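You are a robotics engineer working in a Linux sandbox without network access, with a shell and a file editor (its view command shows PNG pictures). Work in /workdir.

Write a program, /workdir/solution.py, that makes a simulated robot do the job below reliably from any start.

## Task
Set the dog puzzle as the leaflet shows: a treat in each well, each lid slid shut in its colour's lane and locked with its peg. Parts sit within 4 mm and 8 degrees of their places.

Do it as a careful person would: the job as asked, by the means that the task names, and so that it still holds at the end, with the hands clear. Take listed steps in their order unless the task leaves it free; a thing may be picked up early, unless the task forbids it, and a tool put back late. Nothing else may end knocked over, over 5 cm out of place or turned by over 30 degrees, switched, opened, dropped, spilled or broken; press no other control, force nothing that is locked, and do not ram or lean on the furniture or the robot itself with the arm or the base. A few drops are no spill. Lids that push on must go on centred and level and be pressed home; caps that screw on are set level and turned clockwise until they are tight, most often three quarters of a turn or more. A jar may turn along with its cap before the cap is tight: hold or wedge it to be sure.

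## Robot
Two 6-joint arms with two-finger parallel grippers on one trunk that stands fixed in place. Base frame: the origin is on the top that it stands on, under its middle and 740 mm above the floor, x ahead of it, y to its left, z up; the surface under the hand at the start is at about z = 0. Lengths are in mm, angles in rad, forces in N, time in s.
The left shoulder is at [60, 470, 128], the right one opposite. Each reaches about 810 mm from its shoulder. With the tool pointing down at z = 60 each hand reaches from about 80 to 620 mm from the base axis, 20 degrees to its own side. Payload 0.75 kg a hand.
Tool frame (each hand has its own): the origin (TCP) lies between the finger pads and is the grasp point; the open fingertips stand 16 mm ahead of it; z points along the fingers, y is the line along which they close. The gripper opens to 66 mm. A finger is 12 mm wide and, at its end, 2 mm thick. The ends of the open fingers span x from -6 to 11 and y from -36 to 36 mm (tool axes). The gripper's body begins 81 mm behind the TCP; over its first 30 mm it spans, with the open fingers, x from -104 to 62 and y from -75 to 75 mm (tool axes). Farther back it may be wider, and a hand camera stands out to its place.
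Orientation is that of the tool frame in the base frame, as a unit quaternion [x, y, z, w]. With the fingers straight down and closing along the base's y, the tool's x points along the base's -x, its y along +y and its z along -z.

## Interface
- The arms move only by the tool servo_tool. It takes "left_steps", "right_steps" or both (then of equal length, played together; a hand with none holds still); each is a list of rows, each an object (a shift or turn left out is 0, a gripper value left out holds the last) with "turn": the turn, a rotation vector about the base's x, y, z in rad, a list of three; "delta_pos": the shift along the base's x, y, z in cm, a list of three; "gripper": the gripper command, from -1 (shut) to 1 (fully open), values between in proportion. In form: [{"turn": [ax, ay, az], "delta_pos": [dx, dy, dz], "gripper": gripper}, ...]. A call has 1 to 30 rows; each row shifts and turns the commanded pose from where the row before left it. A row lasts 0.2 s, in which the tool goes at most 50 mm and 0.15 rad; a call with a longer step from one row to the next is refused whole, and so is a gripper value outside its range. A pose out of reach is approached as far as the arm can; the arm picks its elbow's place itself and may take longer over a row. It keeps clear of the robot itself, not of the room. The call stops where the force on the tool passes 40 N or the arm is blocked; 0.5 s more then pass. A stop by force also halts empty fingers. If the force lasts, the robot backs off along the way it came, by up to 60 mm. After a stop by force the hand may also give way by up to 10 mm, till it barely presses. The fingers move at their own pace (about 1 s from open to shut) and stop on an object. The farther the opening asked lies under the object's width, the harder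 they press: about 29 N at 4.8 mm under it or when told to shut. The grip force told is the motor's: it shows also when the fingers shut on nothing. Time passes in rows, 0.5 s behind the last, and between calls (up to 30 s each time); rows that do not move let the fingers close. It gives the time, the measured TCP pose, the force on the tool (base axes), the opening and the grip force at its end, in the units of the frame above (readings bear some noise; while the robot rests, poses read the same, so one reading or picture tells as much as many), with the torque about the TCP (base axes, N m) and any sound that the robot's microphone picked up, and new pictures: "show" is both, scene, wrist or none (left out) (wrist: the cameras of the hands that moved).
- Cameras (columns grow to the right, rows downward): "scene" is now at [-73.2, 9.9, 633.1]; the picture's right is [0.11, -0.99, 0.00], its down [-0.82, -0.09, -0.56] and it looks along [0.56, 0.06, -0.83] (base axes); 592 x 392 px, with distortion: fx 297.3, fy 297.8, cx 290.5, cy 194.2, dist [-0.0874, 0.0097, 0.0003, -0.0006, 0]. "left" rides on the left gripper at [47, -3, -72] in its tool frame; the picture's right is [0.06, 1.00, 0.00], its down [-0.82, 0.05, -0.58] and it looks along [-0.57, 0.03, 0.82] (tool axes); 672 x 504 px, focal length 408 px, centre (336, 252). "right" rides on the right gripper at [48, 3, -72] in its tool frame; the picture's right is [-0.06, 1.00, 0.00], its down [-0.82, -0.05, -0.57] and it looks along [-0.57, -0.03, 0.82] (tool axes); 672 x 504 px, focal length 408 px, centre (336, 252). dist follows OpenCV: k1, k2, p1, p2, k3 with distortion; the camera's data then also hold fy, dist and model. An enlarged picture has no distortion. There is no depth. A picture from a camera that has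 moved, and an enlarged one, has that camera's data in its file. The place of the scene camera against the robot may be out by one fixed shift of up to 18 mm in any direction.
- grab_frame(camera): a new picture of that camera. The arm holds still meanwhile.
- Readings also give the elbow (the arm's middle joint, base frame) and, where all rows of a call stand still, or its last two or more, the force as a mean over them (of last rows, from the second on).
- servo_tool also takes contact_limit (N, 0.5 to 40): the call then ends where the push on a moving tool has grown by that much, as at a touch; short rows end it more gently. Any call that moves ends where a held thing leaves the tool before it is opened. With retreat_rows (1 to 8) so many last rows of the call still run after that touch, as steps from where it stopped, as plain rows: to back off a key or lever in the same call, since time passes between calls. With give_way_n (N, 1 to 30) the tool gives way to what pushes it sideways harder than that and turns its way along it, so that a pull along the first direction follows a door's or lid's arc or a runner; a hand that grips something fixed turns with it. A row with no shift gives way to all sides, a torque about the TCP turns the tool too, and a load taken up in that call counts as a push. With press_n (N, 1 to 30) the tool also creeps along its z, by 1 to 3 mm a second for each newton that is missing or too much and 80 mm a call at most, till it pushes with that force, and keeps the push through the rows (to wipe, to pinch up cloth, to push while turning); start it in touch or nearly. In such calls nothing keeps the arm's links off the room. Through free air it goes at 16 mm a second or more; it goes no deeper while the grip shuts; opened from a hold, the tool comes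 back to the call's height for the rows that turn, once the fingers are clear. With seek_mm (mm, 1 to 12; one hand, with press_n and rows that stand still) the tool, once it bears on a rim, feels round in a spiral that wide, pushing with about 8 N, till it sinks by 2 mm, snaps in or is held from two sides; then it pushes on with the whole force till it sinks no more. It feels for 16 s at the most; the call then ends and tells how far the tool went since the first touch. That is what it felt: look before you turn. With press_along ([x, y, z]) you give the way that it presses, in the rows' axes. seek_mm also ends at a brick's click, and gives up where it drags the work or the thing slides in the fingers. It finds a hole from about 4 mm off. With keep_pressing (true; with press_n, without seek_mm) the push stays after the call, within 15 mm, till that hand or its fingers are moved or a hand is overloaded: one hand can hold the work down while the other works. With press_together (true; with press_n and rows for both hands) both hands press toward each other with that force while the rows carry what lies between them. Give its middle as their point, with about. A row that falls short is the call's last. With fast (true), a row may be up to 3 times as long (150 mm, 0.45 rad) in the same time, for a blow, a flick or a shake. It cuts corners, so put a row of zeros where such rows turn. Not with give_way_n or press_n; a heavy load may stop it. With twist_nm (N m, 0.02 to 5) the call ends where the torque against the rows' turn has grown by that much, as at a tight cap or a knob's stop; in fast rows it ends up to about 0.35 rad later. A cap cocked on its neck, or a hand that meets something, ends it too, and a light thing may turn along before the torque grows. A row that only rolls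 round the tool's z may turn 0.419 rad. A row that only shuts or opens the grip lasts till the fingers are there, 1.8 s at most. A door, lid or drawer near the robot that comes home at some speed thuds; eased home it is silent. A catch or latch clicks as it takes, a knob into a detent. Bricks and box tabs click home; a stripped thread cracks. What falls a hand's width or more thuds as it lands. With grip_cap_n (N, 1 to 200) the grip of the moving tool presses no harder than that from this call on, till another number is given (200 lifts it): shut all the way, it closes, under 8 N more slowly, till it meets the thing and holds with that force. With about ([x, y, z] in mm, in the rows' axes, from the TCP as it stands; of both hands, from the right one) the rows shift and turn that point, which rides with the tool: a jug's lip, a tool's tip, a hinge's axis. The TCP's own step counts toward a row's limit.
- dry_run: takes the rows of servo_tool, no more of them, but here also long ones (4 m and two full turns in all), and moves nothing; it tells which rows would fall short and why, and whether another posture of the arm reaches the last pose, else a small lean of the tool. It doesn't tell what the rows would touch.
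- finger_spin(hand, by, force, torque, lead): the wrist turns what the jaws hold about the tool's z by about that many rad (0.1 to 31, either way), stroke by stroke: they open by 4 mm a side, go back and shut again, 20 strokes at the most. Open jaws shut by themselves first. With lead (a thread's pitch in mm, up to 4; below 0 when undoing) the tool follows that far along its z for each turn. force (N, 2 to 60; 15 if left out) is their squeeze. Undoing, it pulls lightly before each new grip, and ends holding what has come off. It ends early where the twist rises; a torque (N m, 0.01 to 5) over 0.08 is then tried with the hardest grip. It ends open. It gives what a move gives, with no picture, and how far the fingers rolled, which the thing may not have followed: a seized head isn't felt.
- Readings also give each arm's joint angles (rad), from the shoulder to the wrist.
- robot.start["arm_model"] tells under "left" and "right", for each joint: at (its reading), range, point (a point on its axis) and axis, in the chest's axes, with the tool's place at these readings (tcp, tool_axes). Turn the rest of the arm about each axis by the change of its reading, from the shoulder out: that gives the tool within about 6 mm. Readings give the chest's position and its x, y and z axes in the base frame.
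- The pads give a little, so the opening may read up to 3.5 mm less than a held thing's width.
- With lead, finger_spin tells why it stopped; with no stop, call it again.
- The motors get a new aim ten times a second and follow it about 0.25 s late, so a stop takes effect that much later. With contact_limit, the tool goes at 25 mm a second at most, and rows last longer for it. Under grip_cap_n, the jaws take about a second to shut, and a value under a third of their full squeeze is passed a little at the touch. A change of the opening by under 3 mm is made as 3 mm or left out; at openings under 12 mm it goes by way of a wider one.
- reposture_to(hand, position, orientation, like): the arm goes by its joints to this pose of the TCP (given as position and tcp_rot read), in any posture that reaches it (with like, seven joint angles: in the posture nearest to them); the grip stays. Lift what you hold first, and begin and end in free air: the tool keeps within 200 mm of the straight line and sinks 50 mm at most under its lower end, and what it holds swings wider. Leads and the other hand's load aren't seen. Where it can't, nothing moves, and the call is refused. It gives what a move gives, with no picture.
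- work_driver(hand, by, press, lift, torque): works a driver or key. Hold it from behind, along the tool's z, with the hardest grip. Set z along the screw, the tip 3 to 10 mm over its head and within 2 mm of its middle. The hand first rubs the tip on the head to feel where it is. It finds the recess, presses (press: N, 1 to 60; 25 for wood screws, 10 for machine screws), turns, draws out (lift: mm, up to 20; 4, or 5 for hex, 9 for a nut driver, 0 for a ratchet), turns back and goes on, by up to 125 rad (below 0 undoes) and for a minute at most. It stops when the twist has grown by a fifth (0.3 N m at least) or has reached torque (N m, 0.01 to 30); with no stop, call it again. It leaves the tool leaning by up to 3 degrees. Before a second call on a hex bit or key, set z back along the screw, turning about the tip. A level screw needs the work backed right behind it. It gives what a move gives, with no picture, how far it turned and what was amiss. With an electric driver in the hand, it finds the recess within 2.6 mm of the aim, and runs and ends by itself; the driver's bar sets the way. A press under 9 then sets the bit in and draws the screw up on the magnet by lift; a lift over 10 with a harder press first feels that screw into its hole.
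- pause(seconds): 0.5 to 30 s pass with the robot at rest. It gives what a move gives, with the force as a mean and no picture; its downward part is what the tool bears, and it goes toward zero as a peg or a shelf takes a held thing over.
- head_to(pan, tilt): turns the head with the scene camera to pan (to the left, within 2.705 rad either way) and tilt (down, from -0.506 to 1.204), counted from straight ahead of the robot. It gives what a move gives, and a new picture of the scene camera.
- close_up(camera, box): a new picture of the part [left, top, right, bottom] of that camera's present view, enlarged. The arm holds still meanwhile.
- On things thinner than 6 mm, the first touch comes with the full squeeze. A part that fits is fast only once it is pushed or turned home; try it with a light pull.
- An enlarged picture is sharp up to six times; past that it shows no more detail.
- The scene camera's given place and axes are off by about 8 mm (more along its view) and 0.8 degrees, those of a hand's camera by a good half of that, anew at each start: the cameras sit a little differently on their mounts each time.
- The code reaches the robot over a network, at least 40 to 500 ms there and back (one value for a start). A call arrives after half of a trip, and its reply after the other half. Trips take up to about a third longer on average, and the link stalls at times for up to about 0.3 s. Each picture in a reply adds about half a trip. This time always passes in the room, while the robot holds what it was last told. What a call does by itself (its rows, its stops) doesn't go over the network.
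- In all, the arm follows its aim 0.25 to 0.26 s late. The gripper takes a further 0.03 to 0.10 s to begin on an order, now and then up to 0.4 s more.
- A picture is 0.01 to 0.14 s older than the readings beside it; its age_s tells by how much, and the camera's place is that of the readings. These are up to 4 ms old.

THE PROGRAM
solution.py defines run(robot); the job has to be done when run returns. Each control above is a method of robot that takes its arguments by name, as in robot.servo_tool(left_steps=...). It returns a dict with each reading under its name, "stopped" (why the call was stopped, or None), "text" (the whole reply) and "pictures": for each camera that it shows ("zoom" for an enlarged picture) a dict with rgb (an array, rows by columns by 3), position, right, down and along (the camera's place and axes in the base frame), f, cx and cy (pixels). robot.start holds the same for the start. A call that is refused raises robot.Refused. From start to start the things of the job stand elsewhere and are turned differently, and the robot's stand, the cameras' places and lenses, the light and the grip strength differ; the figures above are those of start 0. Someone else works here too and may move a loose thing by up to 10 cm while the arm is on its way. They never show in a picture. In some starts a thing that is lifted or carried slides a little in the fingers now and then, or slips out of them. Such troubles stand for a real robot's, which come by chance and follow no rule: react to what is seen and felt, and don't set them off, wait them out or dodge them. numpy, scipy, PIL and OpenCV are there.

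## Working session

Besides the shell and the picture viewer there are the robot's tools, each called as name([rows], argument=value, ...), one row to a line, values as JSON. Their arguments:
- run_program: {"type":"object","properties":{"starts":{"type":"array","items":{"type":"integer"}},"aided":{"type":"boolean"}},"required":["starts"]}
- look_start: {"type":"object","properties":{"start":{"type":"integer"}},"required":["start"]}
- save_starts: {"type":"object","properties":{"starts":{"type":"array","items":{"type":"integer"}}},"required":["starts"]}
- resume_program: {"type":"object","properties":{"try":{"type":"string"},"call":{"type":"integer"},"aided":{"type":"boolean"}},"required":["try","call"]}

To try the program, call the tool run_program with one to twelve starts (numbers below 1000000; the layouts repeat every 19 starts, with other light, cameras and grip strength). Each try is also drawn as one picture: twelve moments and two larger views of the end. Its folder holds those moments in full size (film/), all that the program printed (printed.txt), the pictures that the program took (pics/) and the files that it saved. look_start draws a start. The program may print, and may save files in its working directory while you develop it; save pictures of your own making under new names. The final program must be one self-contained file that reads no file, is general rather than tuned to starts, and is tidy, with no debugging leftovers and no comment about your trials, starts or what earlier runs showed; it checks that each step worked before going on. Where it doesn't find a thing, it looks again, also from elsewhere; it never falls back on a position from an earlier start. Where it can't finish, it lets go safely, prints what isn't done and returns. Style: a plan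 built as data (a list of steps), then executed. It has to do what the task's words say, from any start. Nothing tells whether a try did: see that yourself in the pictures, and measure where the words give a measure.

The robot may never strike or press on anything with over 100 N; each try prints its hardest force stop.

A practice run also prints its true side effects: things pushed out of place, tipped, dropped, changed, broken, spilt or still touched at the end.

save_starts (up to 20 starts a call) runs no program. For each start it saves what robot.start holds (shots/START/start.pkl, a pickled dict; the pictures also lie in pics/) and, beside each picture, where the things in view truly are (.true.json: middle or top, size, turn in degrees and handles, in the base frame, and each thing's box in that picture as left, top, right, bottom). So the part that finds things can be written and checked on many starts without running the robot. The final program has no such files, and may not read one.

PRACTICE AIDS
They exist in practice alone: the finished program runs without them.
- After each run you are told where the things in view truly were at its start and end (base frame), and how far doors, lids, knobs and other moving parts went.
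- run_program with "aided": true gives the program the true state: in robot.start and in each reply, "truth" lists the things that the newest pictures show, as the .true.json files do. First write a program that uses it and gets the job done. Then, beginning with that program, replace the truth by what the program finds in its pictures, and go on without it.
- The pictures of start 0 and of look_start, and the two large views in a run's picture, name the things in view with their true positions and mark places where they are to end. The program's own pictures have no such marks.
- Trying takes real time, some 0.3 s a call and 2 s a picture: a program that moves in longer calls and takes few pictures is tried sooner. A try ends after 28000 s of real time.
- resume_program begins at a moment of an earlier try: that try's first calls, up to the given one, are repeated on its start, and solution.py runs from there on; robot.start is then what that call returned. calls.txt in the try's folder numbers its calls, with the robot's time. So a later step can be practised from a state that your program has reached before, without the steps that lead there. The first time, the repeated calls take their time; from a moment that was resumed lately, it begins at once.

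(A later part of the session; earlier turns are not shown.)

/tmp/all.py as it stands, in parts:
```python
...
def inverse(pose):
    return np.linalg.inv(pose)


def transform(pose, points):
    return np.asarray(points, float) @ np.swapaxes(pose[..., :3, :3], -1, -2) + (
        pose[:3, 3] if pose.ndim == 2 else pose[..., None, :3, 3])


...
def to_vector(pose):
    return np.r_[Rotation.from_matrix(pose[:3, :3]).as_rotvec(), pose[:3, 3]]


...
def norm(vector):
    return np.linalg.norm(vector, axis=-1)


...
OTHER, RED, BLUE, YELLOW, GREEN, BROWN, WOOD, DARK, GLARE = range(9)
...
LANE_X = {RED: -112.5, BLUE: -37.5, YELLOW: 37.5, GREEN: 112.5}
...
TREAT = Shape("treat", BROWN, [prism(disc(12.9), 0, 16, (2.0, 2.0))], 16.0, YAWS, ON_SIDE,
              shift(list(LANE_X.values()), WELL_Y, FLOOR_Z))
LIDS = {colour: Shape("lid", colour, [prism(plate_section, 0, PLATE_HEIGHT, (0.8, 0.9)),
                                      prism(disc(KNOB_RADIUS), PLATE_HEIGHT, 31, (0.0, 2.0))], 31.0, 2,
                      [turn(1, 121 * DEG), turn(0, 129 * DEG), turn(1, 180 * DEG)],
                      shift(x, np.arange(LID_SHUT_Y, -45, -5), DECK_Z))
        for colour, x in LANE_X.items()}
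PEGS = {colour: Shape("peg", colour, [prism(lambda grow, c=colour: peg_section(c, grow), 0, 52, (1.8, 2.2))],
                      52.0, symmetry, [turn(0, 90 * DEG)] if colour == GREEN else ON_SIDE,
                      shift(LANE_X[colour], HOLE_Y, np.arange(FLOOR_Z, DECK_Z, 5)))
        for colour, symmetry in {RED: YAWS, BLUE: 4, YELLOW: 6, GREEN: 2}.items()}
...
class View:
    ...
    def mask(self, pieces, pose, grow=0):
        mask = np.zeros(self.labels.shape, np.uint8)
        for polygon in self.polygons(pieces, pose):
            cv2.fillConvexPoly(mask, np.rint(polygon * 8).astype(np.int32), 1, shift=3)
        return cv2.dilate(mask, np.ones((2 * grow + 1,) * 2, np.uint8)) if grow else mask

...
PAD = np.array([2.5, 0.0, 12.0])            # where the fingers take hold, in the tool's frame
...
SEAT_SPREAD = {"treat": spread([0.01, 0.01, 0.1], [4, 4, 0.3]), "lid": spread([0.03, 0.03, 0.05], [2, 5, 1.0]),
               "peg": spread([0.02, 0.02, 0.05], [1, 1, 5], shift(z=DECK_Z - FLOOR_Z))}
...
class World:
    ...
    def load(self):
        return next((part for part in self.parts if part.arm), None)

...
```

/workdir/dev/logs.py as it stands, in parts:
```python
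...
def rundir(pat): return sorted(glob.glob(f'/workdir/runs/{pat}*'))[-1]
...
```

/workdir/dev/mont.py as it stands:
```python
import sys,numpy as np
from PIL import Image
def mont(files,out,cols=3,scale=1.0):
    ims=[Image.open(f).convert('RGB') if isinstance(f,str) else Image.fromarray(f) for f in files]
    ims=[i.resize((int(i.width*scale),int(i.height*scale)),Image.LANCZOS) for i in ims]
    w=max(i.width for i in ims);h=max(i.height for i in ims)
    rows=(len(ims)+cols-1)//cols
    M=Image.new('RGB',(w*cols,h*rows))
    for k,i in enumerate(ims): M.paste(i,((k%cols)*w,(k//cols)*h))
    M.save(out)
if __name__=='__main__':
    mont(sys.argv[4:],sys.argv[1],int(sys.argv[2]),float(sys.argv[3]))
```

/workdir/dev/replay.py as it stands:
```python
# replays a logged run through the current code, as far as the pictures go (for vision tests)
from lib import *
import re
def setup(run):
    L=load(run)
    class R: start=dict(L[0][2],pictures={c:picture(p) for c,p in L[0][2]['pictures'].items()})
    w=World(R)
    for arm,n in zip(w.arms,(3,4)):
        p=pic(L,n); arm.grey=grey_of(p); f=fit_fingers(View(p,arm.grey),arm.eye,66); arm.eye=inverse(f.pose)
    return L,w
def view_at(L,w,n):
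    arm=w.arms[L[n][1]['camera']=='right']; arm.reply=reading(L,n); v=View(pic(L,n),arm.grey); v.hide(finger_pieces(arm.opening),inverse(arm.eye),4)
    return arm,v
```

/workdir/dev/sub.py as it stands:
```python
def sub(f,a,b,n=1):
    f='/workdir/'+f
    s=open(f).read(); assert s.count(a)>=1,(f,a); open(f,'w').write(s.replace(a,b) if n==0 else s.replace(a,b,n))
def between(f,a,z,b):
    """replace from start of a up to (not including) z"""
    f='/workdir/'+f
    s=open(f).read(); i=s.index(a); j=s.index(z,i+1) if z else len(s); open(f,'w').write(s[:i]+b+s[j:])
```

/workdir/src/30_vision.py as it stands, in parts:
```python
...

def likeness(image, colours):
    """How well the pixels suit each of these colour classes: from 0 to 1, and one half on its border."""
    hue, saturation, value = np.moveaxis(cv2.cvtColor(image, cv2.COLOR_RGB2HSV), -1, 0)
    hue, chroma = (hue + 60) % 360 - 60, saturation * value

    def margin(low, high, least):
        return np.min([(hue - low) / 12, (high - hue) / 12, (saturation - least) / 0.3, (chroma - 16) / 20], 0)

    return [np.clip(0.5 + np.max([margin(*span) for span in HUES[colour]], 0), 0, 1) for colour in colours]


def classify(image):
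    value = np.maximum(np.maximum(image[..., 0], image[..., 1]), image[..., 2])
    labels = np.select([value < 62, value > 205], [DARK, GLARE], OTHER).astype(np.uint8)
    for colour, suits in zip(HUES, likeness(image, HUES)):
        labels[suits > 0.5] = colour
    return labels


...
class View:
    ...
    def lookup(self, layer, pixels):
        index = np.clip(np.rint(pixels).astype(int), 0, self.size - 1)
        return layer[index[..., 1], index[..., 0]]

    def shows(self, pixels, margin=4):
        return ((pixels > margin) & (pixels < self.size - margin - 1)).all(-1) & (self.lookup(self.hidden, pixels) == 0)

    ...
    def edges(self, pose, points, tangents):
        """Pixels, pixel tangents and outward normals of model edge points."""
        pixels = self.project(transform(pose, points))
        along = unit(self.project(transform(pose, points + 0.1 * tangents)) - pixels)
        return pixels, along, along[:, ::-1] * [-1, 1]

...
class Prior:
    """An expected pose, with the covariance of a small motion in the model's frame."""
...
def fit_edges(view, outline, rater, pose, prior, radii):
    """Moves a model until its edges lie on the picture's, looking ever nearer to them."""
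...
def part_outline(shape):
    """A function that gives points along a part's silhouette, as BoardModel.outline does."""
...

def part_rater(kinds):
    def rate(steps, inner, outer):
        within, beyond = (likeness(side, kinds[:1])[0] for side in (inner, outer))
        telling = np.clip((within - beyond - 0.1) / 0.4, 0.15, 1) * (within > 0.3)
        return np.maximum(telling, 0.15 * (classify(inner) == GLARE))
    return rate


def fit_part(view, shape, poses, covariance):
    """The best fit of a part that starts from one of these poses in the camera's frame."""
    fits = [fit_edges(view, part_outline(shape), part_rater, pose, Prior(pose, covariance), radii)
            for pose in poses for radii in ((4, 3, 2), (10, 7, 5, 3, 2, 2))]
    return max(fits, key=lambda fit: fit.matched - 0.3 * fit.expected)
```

View /workdir/dev/m.png

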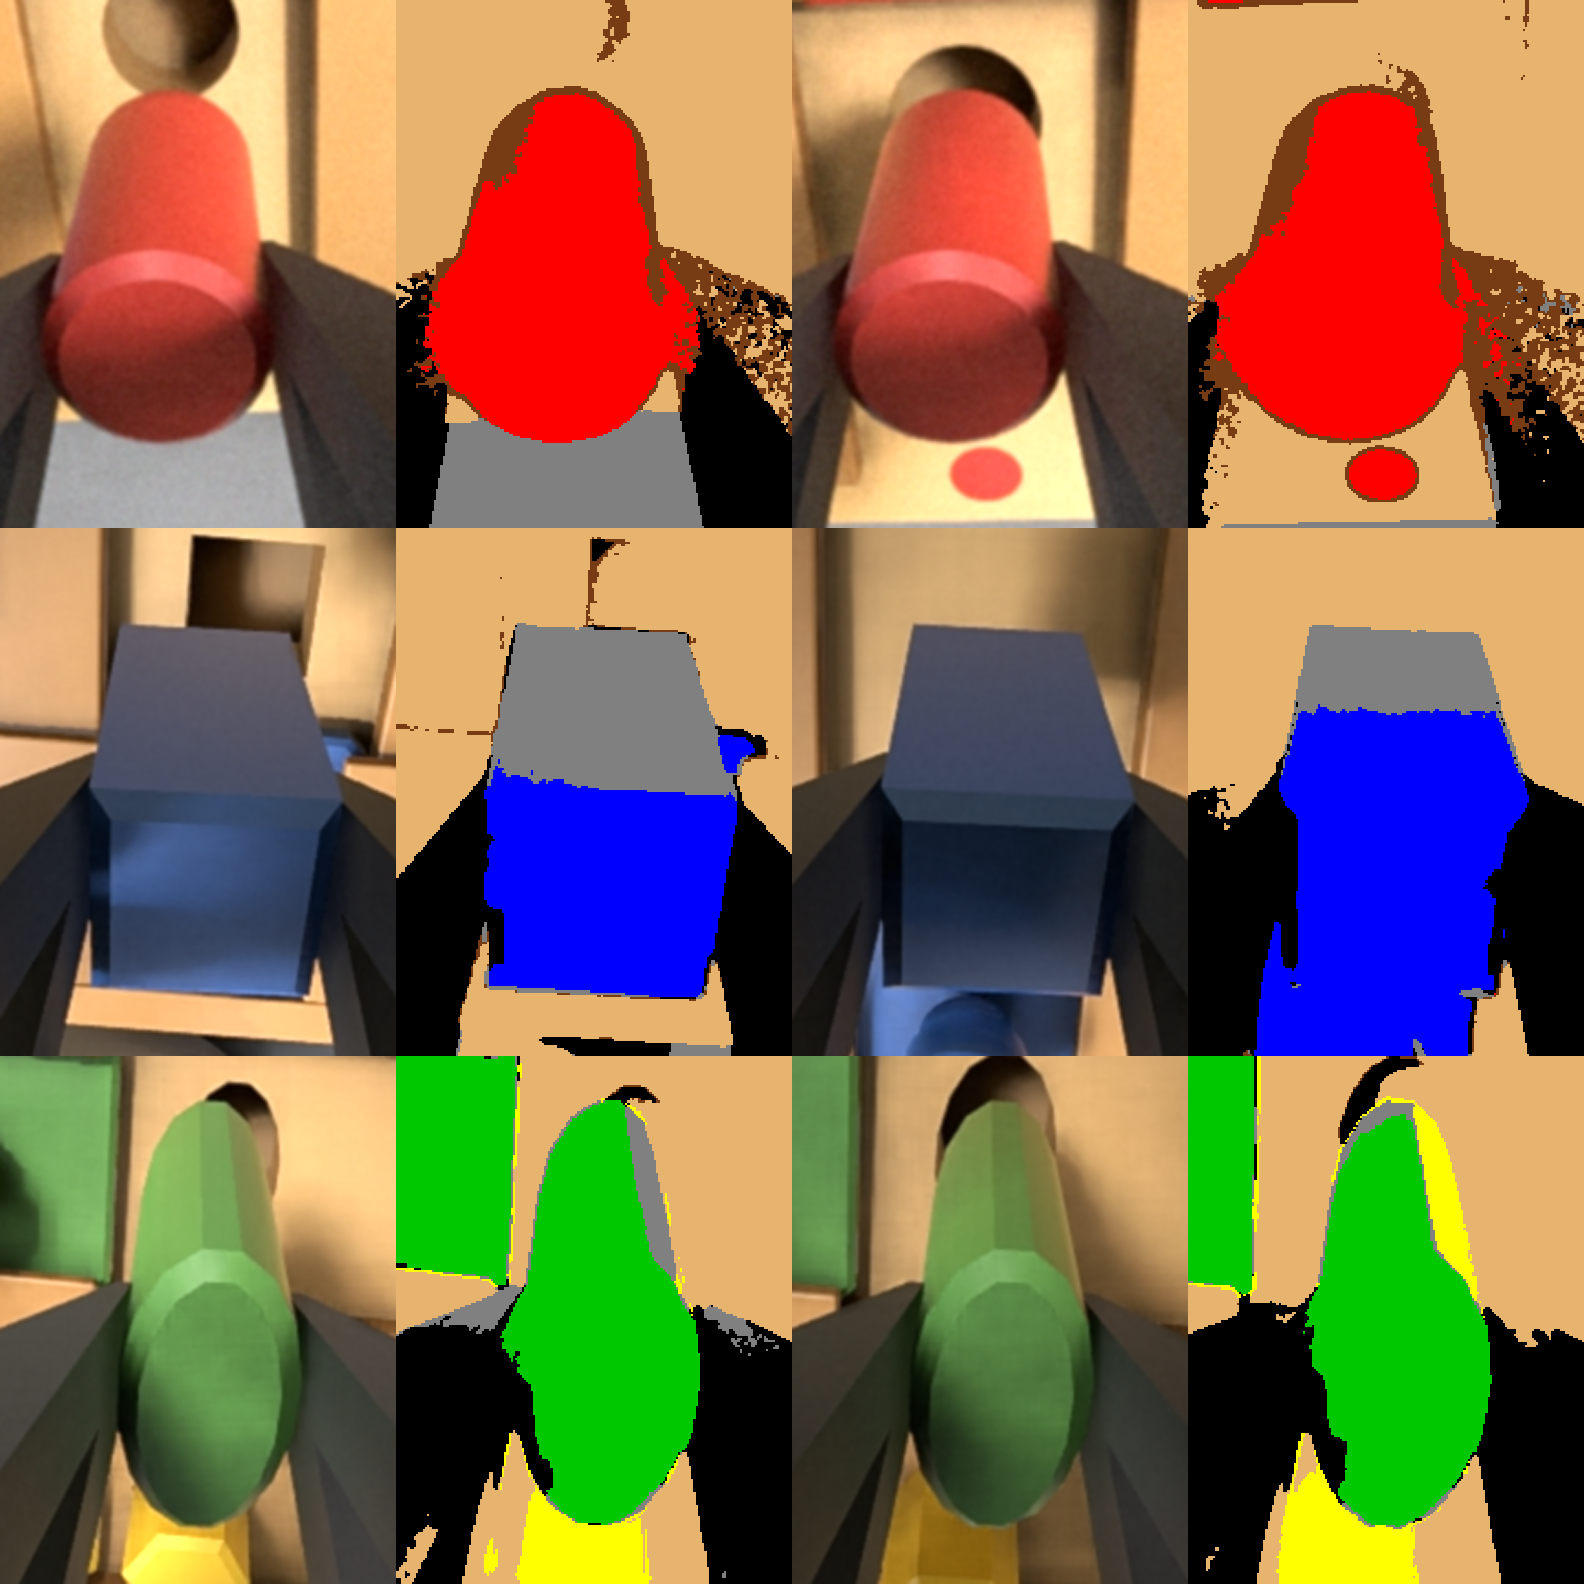

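```bash
cd /workdir/dev; cat > t5.py <<'E'
# replay fit cases with the current code
import sys,pickle
from replay import *
run=sys.argv[1]
L,w=setup(run); C=pickle.load(open(rundir(run)+'/cases.pkl','rb'))
SH={str(s):s for s in [TREAT,*LIDS.values(),*PEGS.values()]}
if __name__=='__main__':
    cols={}
    for c in C:
        if c['n']>660 or c['matched']<0.8*c['expected'] or c['expected']<40: continue
        arm,v=view_at(L,w,c['n']); s=SH[c['shape']]
        m=cv2.erode(v.mask(s.pieces,c['pose']),np.ones((7,7)))&(cv2.imdecode(c['hidden'],0)==0)
        px=v.image[m>0]
        if len(px)>50: cols.setdefault(s.colour,[]).append(np.median(px/px.sum(1,keepdims=True),0))
    for k,x in cols.items(): print(k,np.median(x,0),np.std(x,0),len(x))
    arm,v=view_at(L,w,401); px=v.image[v.labels==WOOD]; print('wood',np.median(px/px.sum(1,keepdims=True),0))
E
python t5.py 011; head -30 ov.txt | cut -c1-200
```

```text
5 [0.51 0.31 0.18] [0.03 0.   0.03] 28
1 [0.58 0.23 0.2 ] [0.03 0.01 0.01] 15
2 [0.21 0.31 0.49] [0.02 0.   0.02] 31
3 [0.47 0.39 0.14] [0.02 0.   0.02] 20
4 [0.31 0.45 0.24] [0.   0.01 0.  ] 18
wood [0.43 0.34 0.23]
== 0 [0.2, -0.1, 128.0] [0.113, 0.974] [-73.2   9.9 633.1] 297.3 (392, 592, 3) 407.5 [325.9, 137.4, 246.7] [331.0, -121.4, 220.9]
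    blue sliding lid [135.0, 270.0, 16.0] [50.0, 60.0, 31.0] -102.0 0 [0.0, 31.0]
    dog puzzle board [366.0, -55.0, 21.0] [312.0, 184.0, 42.0] -100.0 0 [0.0, 42.0]
    dog treat [376.0, -308.0, 12.0] [26.0, 26.0, 16.0] -124.0 0 [4.0, 20.0]
    dog treat [343.0, -358.0, 12.0] [26.0, 26.0, 16.0] -124.0 0 [4.0, 20.0]
    dog treat [426.0, -341.0, 12.0] [26.0, 26.0, 16.0] -124.0 0 [4.0, 20.0]
    dog treat [392.0, -391.0, 12.0] [26.0, 26.0, 16.0] -124.0 0 [4.0, 20.0]
    green sliding lid [194.0, 104.0, 16.0] [50.0, 60.0, 31.0] 29.0 0 [0.0, 31.0]
    leaflet [646.0, 12.0, 133.0] [420.0, 193.0, 265.0] -97.0 0 [0.0, 265.0]
    oval peg [386.0, 209.0, 26.0] [31.0, 17.0, 52.0] -101.0 0 [0.0, 52.0]
    red sliding lid [547.0, 329.0, 16.0] [50.0, 60.0, 31.0] 119.0 0 [0.0, 31.0]
    round peg [95.0, -77.0, 26.0] [24.0, 24.0, 52.0] -64.0 0 [0.0, 52.0]
    six-sided peg [135.0, -152.0, 26.0] [23.0, 27.0, 52.0] 75.0 0 [0.0, 52.0]
    square peg [296.0, 231.0, 26.0] [22.0, 22.0, 52.0] -22.0 0 [0.0, 52.0]
    treat dish [384.0, -349.0, 4.0] [140.0, 140.0, 8.0] -124.0 0 [0.0, 8.0]
    yellow sliding lid [178.0, -65.0, 16.0] [50.0, 60.0, 31.0] -33.0 0 [0.0, 31.0]
== 1 [0.1, 0.0, 128.0] [0.246, 1.143] [-90.4  17.4 619.5] 272.4 (392, 592, 3) 407.5 [298.8, 293.8, 310.2] [394.8, -469.8, 202.3]
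    blue sliding lid [384.0, 376.0, 16.0] [50.0, 60.0, 31.0] -124.0 0 [0.0, 31.0]
    dog puzzle board [325.0, 127.0, 21.0] [312.0, 184.0, 42.0] -89.0 0 [0.0, 42.0]
    dog treat [333.0, -144.0, 12.0] [26.0, 26.0, 16.0] -59.0 0 [4.0, 20.0]
    dog treat [364.0, -196.0, 12.0] [26.0, 26.0, 16.0] -59.0 0 [4.0, 20.0]
    dog treat [385.0, -113.0, 12.0] [26.0, 26.0, 16.0] -59.0 0 [4.0, 20.0]
    dog treat [415.0, -165.0, 12.0] [26.0, 26.0, 16.0] -59.0 0 [4.0, 20.0]
    green sliding lid [439.0, 488.0, 16.0] [50.0, 60.0, 31.0] -81.0 0 [0.0, 31.0]
    leaflet [569.0, 204.0, 133.0] [420.0, 193.0, 265.0] -96.0 0 [0.0, 265.0]
    oval peg [217.0, 528.0, 26.0] [31.0, 17.0, 52.0] 107.0 0 [0.0, 52.0]
    red sliding lid [207.0, 349.0, 16.0] [50.0, 60.0, 31.0] 61.0 0 [0.0, 31.0]
    round peg [148.0, -213.0, 26.0] [24.0, 24.0, 52.0] 40.0 0 [0.0, 52.0]
    six-sided peg [436.0, -288.0, 26.0] [23.0, 27.0, 52.0] 102.0 0 [0.0, 52.0]
    square peg [311.0, 399.0, 26.0] [22.0, 22.0, 52.0] 78.0 0 [0.0, 52.0]
```

```bash
cd /workdir/dev; python - <<'E'
import re,numpy as np
P=[];cur=None;R={}
for l in open('ov.txt'):
    if l.startswith('=='): cur=int(l.split()[1]); continue
    m=re.match(r'\s+(.*?) \[(.*?)\]',l); c=[float(x) for x in m.group(2).split(',')]
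    if 'leaflet' not in m.group(1): R.setdefault(cur,[]).append(c)
for k,v in R.items():
    v=np.array(v); print(k,v.min(0)[:2],v.max(0)[:2],end=' | ')
E
python mont.py m.png 4 0.66 $(for s in 0 1 2 3 5 7 9 11 13 14 16 18; do ls ../shots/$s/pics/*scene.png | head -1; done)
```

```text
0 [  95. -391.] [547. 329.] | 1 [ 133. -288.] [439. 528.] | 2 [ 137. -324.] [568. 350.] | 3 [ 171. -266.] [508. 490.] | 4 [  47. -298.] [487. 428.] | 5 [ -65. -326.] [414. 361.] | 6 [ 119. -328.] [433. 374.] | 7 [ 124. -251.] [578. 451.] | 8 [  85. -397.] [435. 366.] | 9 [ 132. -403.] [579. 291.] | 10 [ -12. -362.] [476. 261.] | 11 [ 116. -400.] [520. 296.] | 12 [ 130. -296.] [481. 350.] | 13 [  80. -373.] [520. 395.] | 14 [ 116. -356.] [512. 366.] | 15 [ 140. -359.] [514. 357.] | 16 [ 113. -288.] [469. 448.] | 17 [ 161. -361.] [470. 345.] | 18 [  40. -319.] [485. 406.] | 
```

View /workdir/dev/m.png

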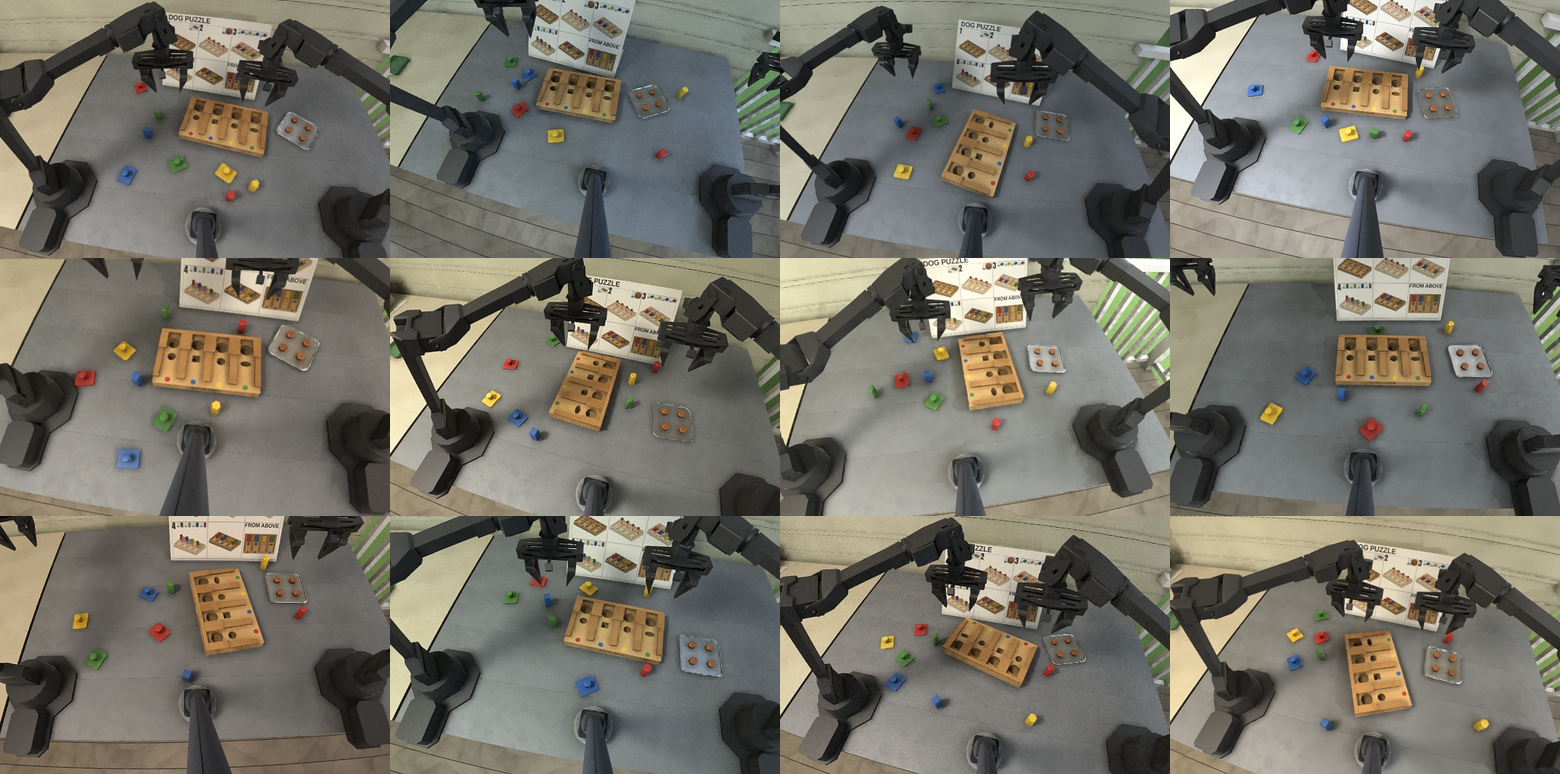

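```bash
cd /workdir/dev; cat > e1.py <<'E'
from sub import *
# ---- vision
sub('src/30_vision.py','''

def likeness(image, colours):''','''# The paints' shares of red, green and blue.
PAINTS = {RED: (0.58, 0.22, 0.20), BLUE: (0.21, 0.30, 0.49), YELLOW: (0.47, 0.39, 0.14), GREEN: (0.31, 0.45, 0.24),
          BROWN: (0.51, 0.31, 0.18)}


def likeness(image, colours):''')
between('src/30_vision.py','def part_rater(kinds):',None,'''def part_rater(kinds):
    """A glossy side mirrors what lies round it, so an edge also counts where the colour only tends to the paint's."""
    def rate(steps, *sides):
        within, beyond = (likeness(side, kinds[:1])[0] for side in sides)
        inner, outer = (norm((side + 3) / (side + 3).sum(2, keepdims=True) - PAINTS[kinds[0]]) for side in sides)
        telling = np.clip((within - beyond - 0.1) / 0.4, 0.15, 1) * (within > 0.3)
        tending = np.clip((outer - inner - 0.015) / 0.05, 0, 0.8) * (beyond < 0.5)
        return np.max([telling, tending, 0.15 * (classify(sides[0]) == GLARE)], 0)
    return rate


def fit_part(view, shape, poses, covariance):
    """The best fit of a part that starts from one of these poses in the camera's frame."""
    fits = [fit_edges(view, part_outline(shape), part_rater, pose, Prior(pose, covariance), radii)
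            for pose in poses for radii in ((4, 3, 2), (10, 7, 5, 3, 2, 2))]
    return max(fits, key=lambda fit: fit.matched - 0.3 * fit.expected)


def painted(view, shape, pose):
    """How much of a part's outline has its paint just inside it."""
    pixels, _, normals = view.edges(pose, *part_outline(shape)(view, pose)[:2])
    pixels = (pixels - 5 * normals)[view.shows(pixels)]
    colours = view.lookup(view.image, pixels)[None]
    return np.mean((likeness(colours, [shape.colour])[0] > 0.3) | (classify(colours) == GLARE)) if len(pixels) else 0.0


''')
E
python e1.py; cat > t6.py <<'E'
from t5 import *
lo,hi=(int(x) for x in sys.argv[2:4])
for c in C:
    if not lo<=c['n']<=hi: continue
    arm,v=view_at(L,w,c['n']); s=SH[c['shape']]; v.hidden=cv2.imdecode(c['hidden'],0); v.board=c['board']
    f=fit_part(v,s,c['poses'],c['cov'])
    if c['matched']>0.8*c['expected'] and f.share>0.8 and painted(v,s,f.pose)>0.7: continue
    hold=inverse(arm.eye@f.pose); pad=transform(hold,PAD)
    print(c['n'],c['shape'],len(c['poses']),'%d/%d -> %d/%d'%(c['matched'],c['expected'],f.matched,f.expected),'paint %.2f'%painted(v,s,f.pose),'d',to_vector(inverse(c['pose'])@f.pose)*[57,57,57,1,1,1],'pad' if norm(pad[:2])<15 and pad[2]<60 else '',pad if norm(pad[:2])<15 and pad[2]<60 else '')
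E
python t6.py 011 0 2000 | cut -c1-150 | head -90
```

```text
64 dog treat 1 83/117 -> 90/117 paint 1.00 d [ 0.02  0.02  0.02 -0.04  0.01  0.03]  
92 dog treat 1 77/113 -> 90/113 paint 1.00 d [ 0.05  0.03  0.01 -0.04  0.09  0.03]  
94 dog treat 1 81/107 -> 96/107 paint 0.99 d [-0.01 -0.    3.48 -0.04 -0.08  0.18]  
94 dog treat 1 80/107 -> 96/107 paint 0.99 d [-0.01 -0.   -0.2  -0.05 -0.06  0.19]  
101 dog treat 1 111/145 -> 116/145 paint 1.00 d [ 0.   -0.01  0.19  0.01  0.05  0.09] pad [-0.54  0.22 32.98]
101 dog treat 1 113/144 -> 116/144 paint 1.00 d [-0.   -0.    0.14  0.05  0.18  0.47] pad [-0.54  0.36 33.26]
122 dog treat 1 71/113 -> 86/113 paint 0.99 d [ 0.01 -0.01 -0.25 -0.02  0.04  0.01]  
149 dog treat 1 59/86 -> 64/86 paint 0.95 d [ 0.   -0.    0.22 -0.04 -0.01  0.  ]  
167 red lid 1 94/145 -> 142/146 paint 1.00 d [ 0.02 -0.    0.03  0.02 -0.01 -0.02] pad [-0.08  0.01 14.54]
167 red lid 28 99/146 -> 143/145 paint 1.00 d [ 0.05  0.04  0.05  0.   -0.01 -0.01] pad [-0.07  0.   14.52]
170 red lid 1 111/146 -> 132/146 paint 0.99 d [-0.37 -0.42 -0.14  0.09 -0.03  0.03] pad [ 0.04  0.05 14.52]
190 red lid 1 67/136 -> 141/143 paint 0.98 d [ 1.11  0.18  1.6  -0.48  0.37  0.3 ] pad [-0.02 -0.35 13.03]
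190 red lid 28 82/137 -> 142/143 paint 0.97 d [ 2.81 -1.19  0.86 -2.18  2.69  2.5 ] pad [-0.07 -0.31 13.11]
195 red lid 1 97/138 -> 111/138 paint 0.95 d [ 0.17 -0.53  0.07  0.07  0.02  0.07] pad [-2.52  1.91 15.57]
195 red lid 28 103/146 -> 138/143 paint 0.99 d [-1.37 -5.04 -0.5   0.51  0.39  0.99] pad [-0.03 -0.24 13.15]
256 blue lid 1 101/127 -> 124/126 paint 1.00 d [ 0.32  0.26 -0.04  1.    0.13  1.15] pad [ 0.41 -0.28 15.47]
290 blue lid 19 48/61 -> 60/61 paint 0.89 d [ 0.02  0.15 -0.06  0.03 -0.01 -0.03]  
357 green lid 1 96/120 -> 123/123 paint 1.00 d [-0.04 -0.24 -0.33  0.11  0.02  0.02] pad [ 1.33  0.47 15.53]
401 red peg 1 68/109 -> 108/109 paint 0.93 d [ 0.01 -0.03  0.1   0.   -0.01 -0.01] pad [ 0.06 -1.59 38.15]
401 red peg 28 70/109 -> 110/110 paint 0.92 d [-0.28  0.03 -1.69  0.    0.1   0.36] pad [ 0.1  -1.78 37.9 ]
405 red peg 1 57/109 -> 108/109 paint 0.84 d [-1.73  0.43  2.33 -0.29  0.67  2.18] pad [ 0.1  -2.09 37.48]
405 red peg 28 64/111 -> 109/109 paint 0.84 d [-3.32  0.79 -1.3  -0.21  1.2   3.87] pad [ 0.08 -2.18 37.37]
428 red peg 5 69/95 -> 86/95 paint 0.88 d [ 0.01  0.08  0.03 -0.07  0.01  0.02]  
444 blue peg 1 33/99 -> 90/98 paint 0.37 d [-0.31 -0.08  0.19  0.04 -0.13  0.12] pad [ 0.08  1.22 38.08]
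444 blue peg 28 42/95 -> 93/99 paint 0.37 d [11.83  0.1   0.1   0.34 12.76  8.7 ] pad [ 0.07  1.26 38.13]
448 blue peg 1 42/95 -> 52/96 paint 0.97 d [ 5.55  1.25  0.22 -1.48  5.64  3.06] pad [ 0.73  4.76 43.13]
448 blue peg 28 88/111 -> 91/99 paint 0.59 d [25.4  -0.51 -0.2  -0.59 23.41 22.09] pad [ 0.06  1.35 38.28]
456 blue peg 1 58/108 -> 87/111 paint 0.85 d [ 0.3  -0.03  0.1  -0.02  0.01 -0.62] pad [-0.84  7.89 57.6 ]
456 blue peg 28 58/110 -> 88/111 paint 0.85 d [ 0.3  -0.05  0.01  0.01  0.02 -0.56] pad [-0.85  7.92 57.75]
461 blue peg 1 66/113 -> 91/114 paint 0.91 d [ 0.19 -0.08 -0.16  0.04  0.02 -0.52] pad [-0.86  7.92 58.59]
461 blue peg 28 70/114 -> 93/114 paint 0.91 d [ 0.11 -0.02 -0.17  0.01  0.01 -0.25] pad [-0.85  7.98 58.8 ]
484 blue peg 5 64/127 -> 64/127 paint 1.00 d [ 0. -0. -0.  0.  0. -0.]  
484 blue peg 1 64/127 -> 64/127 paint 1.00 d [ 0.  0.  0. -0.  0.  0.]  
490 blue peg 5 53/128 -> 58/127 paint 0.67 d [ 0.12 -0.07  0.07 -0.17 -0.06 -1.22]  
490 blue peg 1 113/160 -> 135/160 paint 1.00 d [-0.05 -0.36 -0.08  0.01 -0.01  0.07]  
493 blue peg 5 40/112 -> 43/115 paint 0.98 d [ 0.54 -0.01  0.03 -0.09  0.04  2.14]  
497 blue peg 5 37/85 -> 38/85 paint 1.00 d [-0.05 -0.02 -0.17  0.03 -0.02 -0.05]  
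497 blue peg 1 68/134 -> 71/134 paint 0.60 d [ 0.13  0.02  0.04  0.   -0.   -0.04] pad [ 0.9  12.14 57.47]
501 blue peg 5 25/80 -> 28/91 paint 0.69 d [-0.19 -0.15 -2.77 -0.05  1.15  4.97]  
587 yellow peg 5 85/110 -> 88/110 paint 1.00 d [ 0.12 -0.02 -0.08 -0.01  0.13  0.07]  
603 green peg 1 53/105 -> 100/105 paint 0.68 d [ 0.07  0.18  0.57  0.    0.05 -0.05] pad [ 1.49  0.16 38.89]
603 green peg 28 54/108 -> 101/106 paint 0.67 d [-0.46 -5.41  2.38 -0.57  0.14  3.64] pad [ 1.41  0.15 38.99]
607 green peg 1 51/109 -> 90/106 paint 0.65 d [-0.35 -1.47 -7.11 -2.42  0.14  4.06] pad [ 1.22  0.19 39.47]
607 green peg 28 52/108 -> 99/106 paint 0.64 d [-0.18 -0.65 -5.25 -2.18  0.18  3.69] pad [ 1.47  0.14 38.76]
1435 green peg 1 0/90 -> 0/90 paint 0.00 d [-0. -0.  0.  0.  0.  0.]  
1435 green peg 1 86/135 -> 86/135 paint 1.00 d [-0.  0. -0.  0.  0.  0.]  
1437 green peg 1 17/117 -> 19/117 paint 0.24 d [ 0.   -0.01  3.42  0.55  0.1  -0.1 ]  
1446 green peg 1 0/91 -> 8/82 paint 0.01 d [ 0.01 -0.   -2.22 -3.3  -5.15 -0.13]  
1446 green peg 1 88/144 -> 88/144 paint 1.00 d [ 0. -0. -0.  0. -0.  0.]  
1448 green peg 1 7/96 -> 9/96 paint 0.17 d [ 0.   -0.    0.37 -0.07  0.01  0.03]  
1457 green peg 1 3/75 -> 4/75 paint 0.11 d [-0.    0.   -0.04  0.05 -0.03 -0.01]  
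1457 green peg 1 85/129 -> 85/129 paint 1.00 d [-0.  0. -0. -0. -0.  0.]  
1459 green peg 1 3/115 -> 5/114 paint 0.21 d [ 0.   -0.    1.58  0.43 -0.12 -0.17]  
1482 green peg 1 4/82 -> 3/79 paint 0.12 d [ 0.   -0.   -0.47  0.26 -2.48 -0.06]  
1482 green peg 1 87/128 -> 87/128 paint 1.00 d [ 0.  0.  0.  0.  0. -0.]  
1484 green peg 1 2/105 -> 5/114 paint 0.14 d [-0.   -0.    1.3  -4.71  4.6   0.31]  
1493 green peg 1 3/68 -> 4/73 paint 0.10 d [-0.   -0.   -0.87 -0.48  2.47  0.03]  
1493 green peg 1 84/130 -> 84/130 paint 1.00 d [ 0. -0.  0.  0.  0.  0.]  
1495 green peg 1 0/102 -> 0/102 paint 0.00 d [ 0. -0.  0.  0.  0.  0.]  
1504 green peg 1 3/75 -> 3/75 paint 0.09 d [ 0.    0.    0.38 -0.08  0.03 -0.01]  
1504 green peg 1 87/130 -> 87/130 paint 1.00 d [ 0. -0. -0.  0.  0.  0.]  
1507 green peg 1 0/105 -> 0/105 paint 0.00 d [ 0.  0. -0. -0.  0.  0.]  
1516 green peg 1 4/85 -> 7/91 paint 0.12 d [ 0.   -0.    0.39 -3.   -2.24  0.16]  
1516 green peg 1 84/129 -> 84/129 paint 1.00 d [-0.  0.  0.  0.  0. -0.]  
1518 green peg 1 0/102 -> 0/102 paint 0.00 d [-0. -0.  0.  0.  0.  0.]  
1541 green peg 1 0/87 -> 0/87 paint 0.00 d [-0.  0.  0. -0. -0. -0.]  
1541 green peg 1 61/124 -> 61/124 paint 1.00 d [ 0. -0. -0.  0. -0. -0.]  
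1550 red lid 19 48/68 -> 51/68 paint 0.91 d [-0.01  0.04  0.01 -0.05 -0.07  0.37]  
```

```bash
cd /workdir/dev; cat > t7.py <<'E'
# absent-seat test on run 011
from t5 import *
SET={'treat':dict(zip(LANE_X,(50,80,112,138))),'lid':dict(zip(LANE_X,(166,255,306,352))),'peg':dict(zip(LANE_X,(400,443,571,602)))}
seen=set(); out=[]
for c in C:
    if c['board'] is None or c['n']>660 or c['n'] in seen: continue
    seen.add(c['n']); arm,v=view_at(L,w,c['n']); v.board=c['board']
    for i,col in enumerate(LANE_X):
        for s,seats in ((TREAT,TREAT.seats[i:i+1]),(LIDS[col],LIDS[col].seats[::2]),(PEGS[col],PEGS[col].seats)):
            if c['n']<SET[s.kind][col]:
                f=fit_part(v,s,v.board@seats,SEAT_SPREAD[s.kind])
                if f.expected>15: out.append((f.share,c['n'],str(s),col,f.matched,f.expected,round(painted(v,s,f.pose),2)))
for k in ('treat','lid','peg'):
    o=sorted([x for x in out if k in x[2]],reverse=True); print(k,len(o))
    for x in o[:8]: print('  %.2f'%x[0],x[1:])
E
python t7.py 011
```

```text
treat 5
  0.49 (122, 'dog treat', 4, 21, 43, np.float64(0.6))
  0.49 (64, 'dog treat', 2, 21, 43, np.float64(0.83))
  0.46 (64, 'dog treat', 3, 12, 26, np.float64(0.27))
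  0.42 (92, 'dog treat', 3, 18, 43, np.float64(0.35))
  0.38 (92, 'dog treat', 4, 10, 26, np.float64(0.5))
lid 23
  0.63 (64, 'blue lid', 2, 27, 43, np.float64(0.0))
  0.59 (319, 'green lid', 4, 10, 17, np.float64(0.0))
  0.54 (122, 'green lid', 4, 31, 57, np.float64(0.0))
  0.54 (235, 'blue lid', 2, 28, 52, np.float64(0.0))
  0.51 (92, 'blue lid', 2, 37, 72, np.float64(0.0))
  0.45 (217, 'blue lid', 2, 30, 66, np.float64(0.35))
  0.39 (270, 'green lid', 4, 14, 36, np.float64(0.0))
  0.38 (92, 'green lid', 4, 36, 96, np.float64(0.0))
peg 57
  0.76 (493, 'yellow peg', 3, 26, 34, np.float64(0.0))
  0.60 (270, 'blue peg', 2, 73, 121, np.float64(0.97))
  0.45 (319, 'blue peg', 2, 36, 80, np.float64(0.0))
  0.41 (273, 'blue peg', 2, 35, 86, np.float64(0.67))
  0.39 (365, 'green peg', 4, 44, 114, np.float64(0.84))
  0.38 (501, 'yellow peg', 3, 15, 40, np.float64(0.0))
  0.35 (290, 'yellow peg', 3, 20, 57, np.float64(0.0))
  0.34 (384, 'yellow peg', 3, 35, 102, np.float64(0.0))
```

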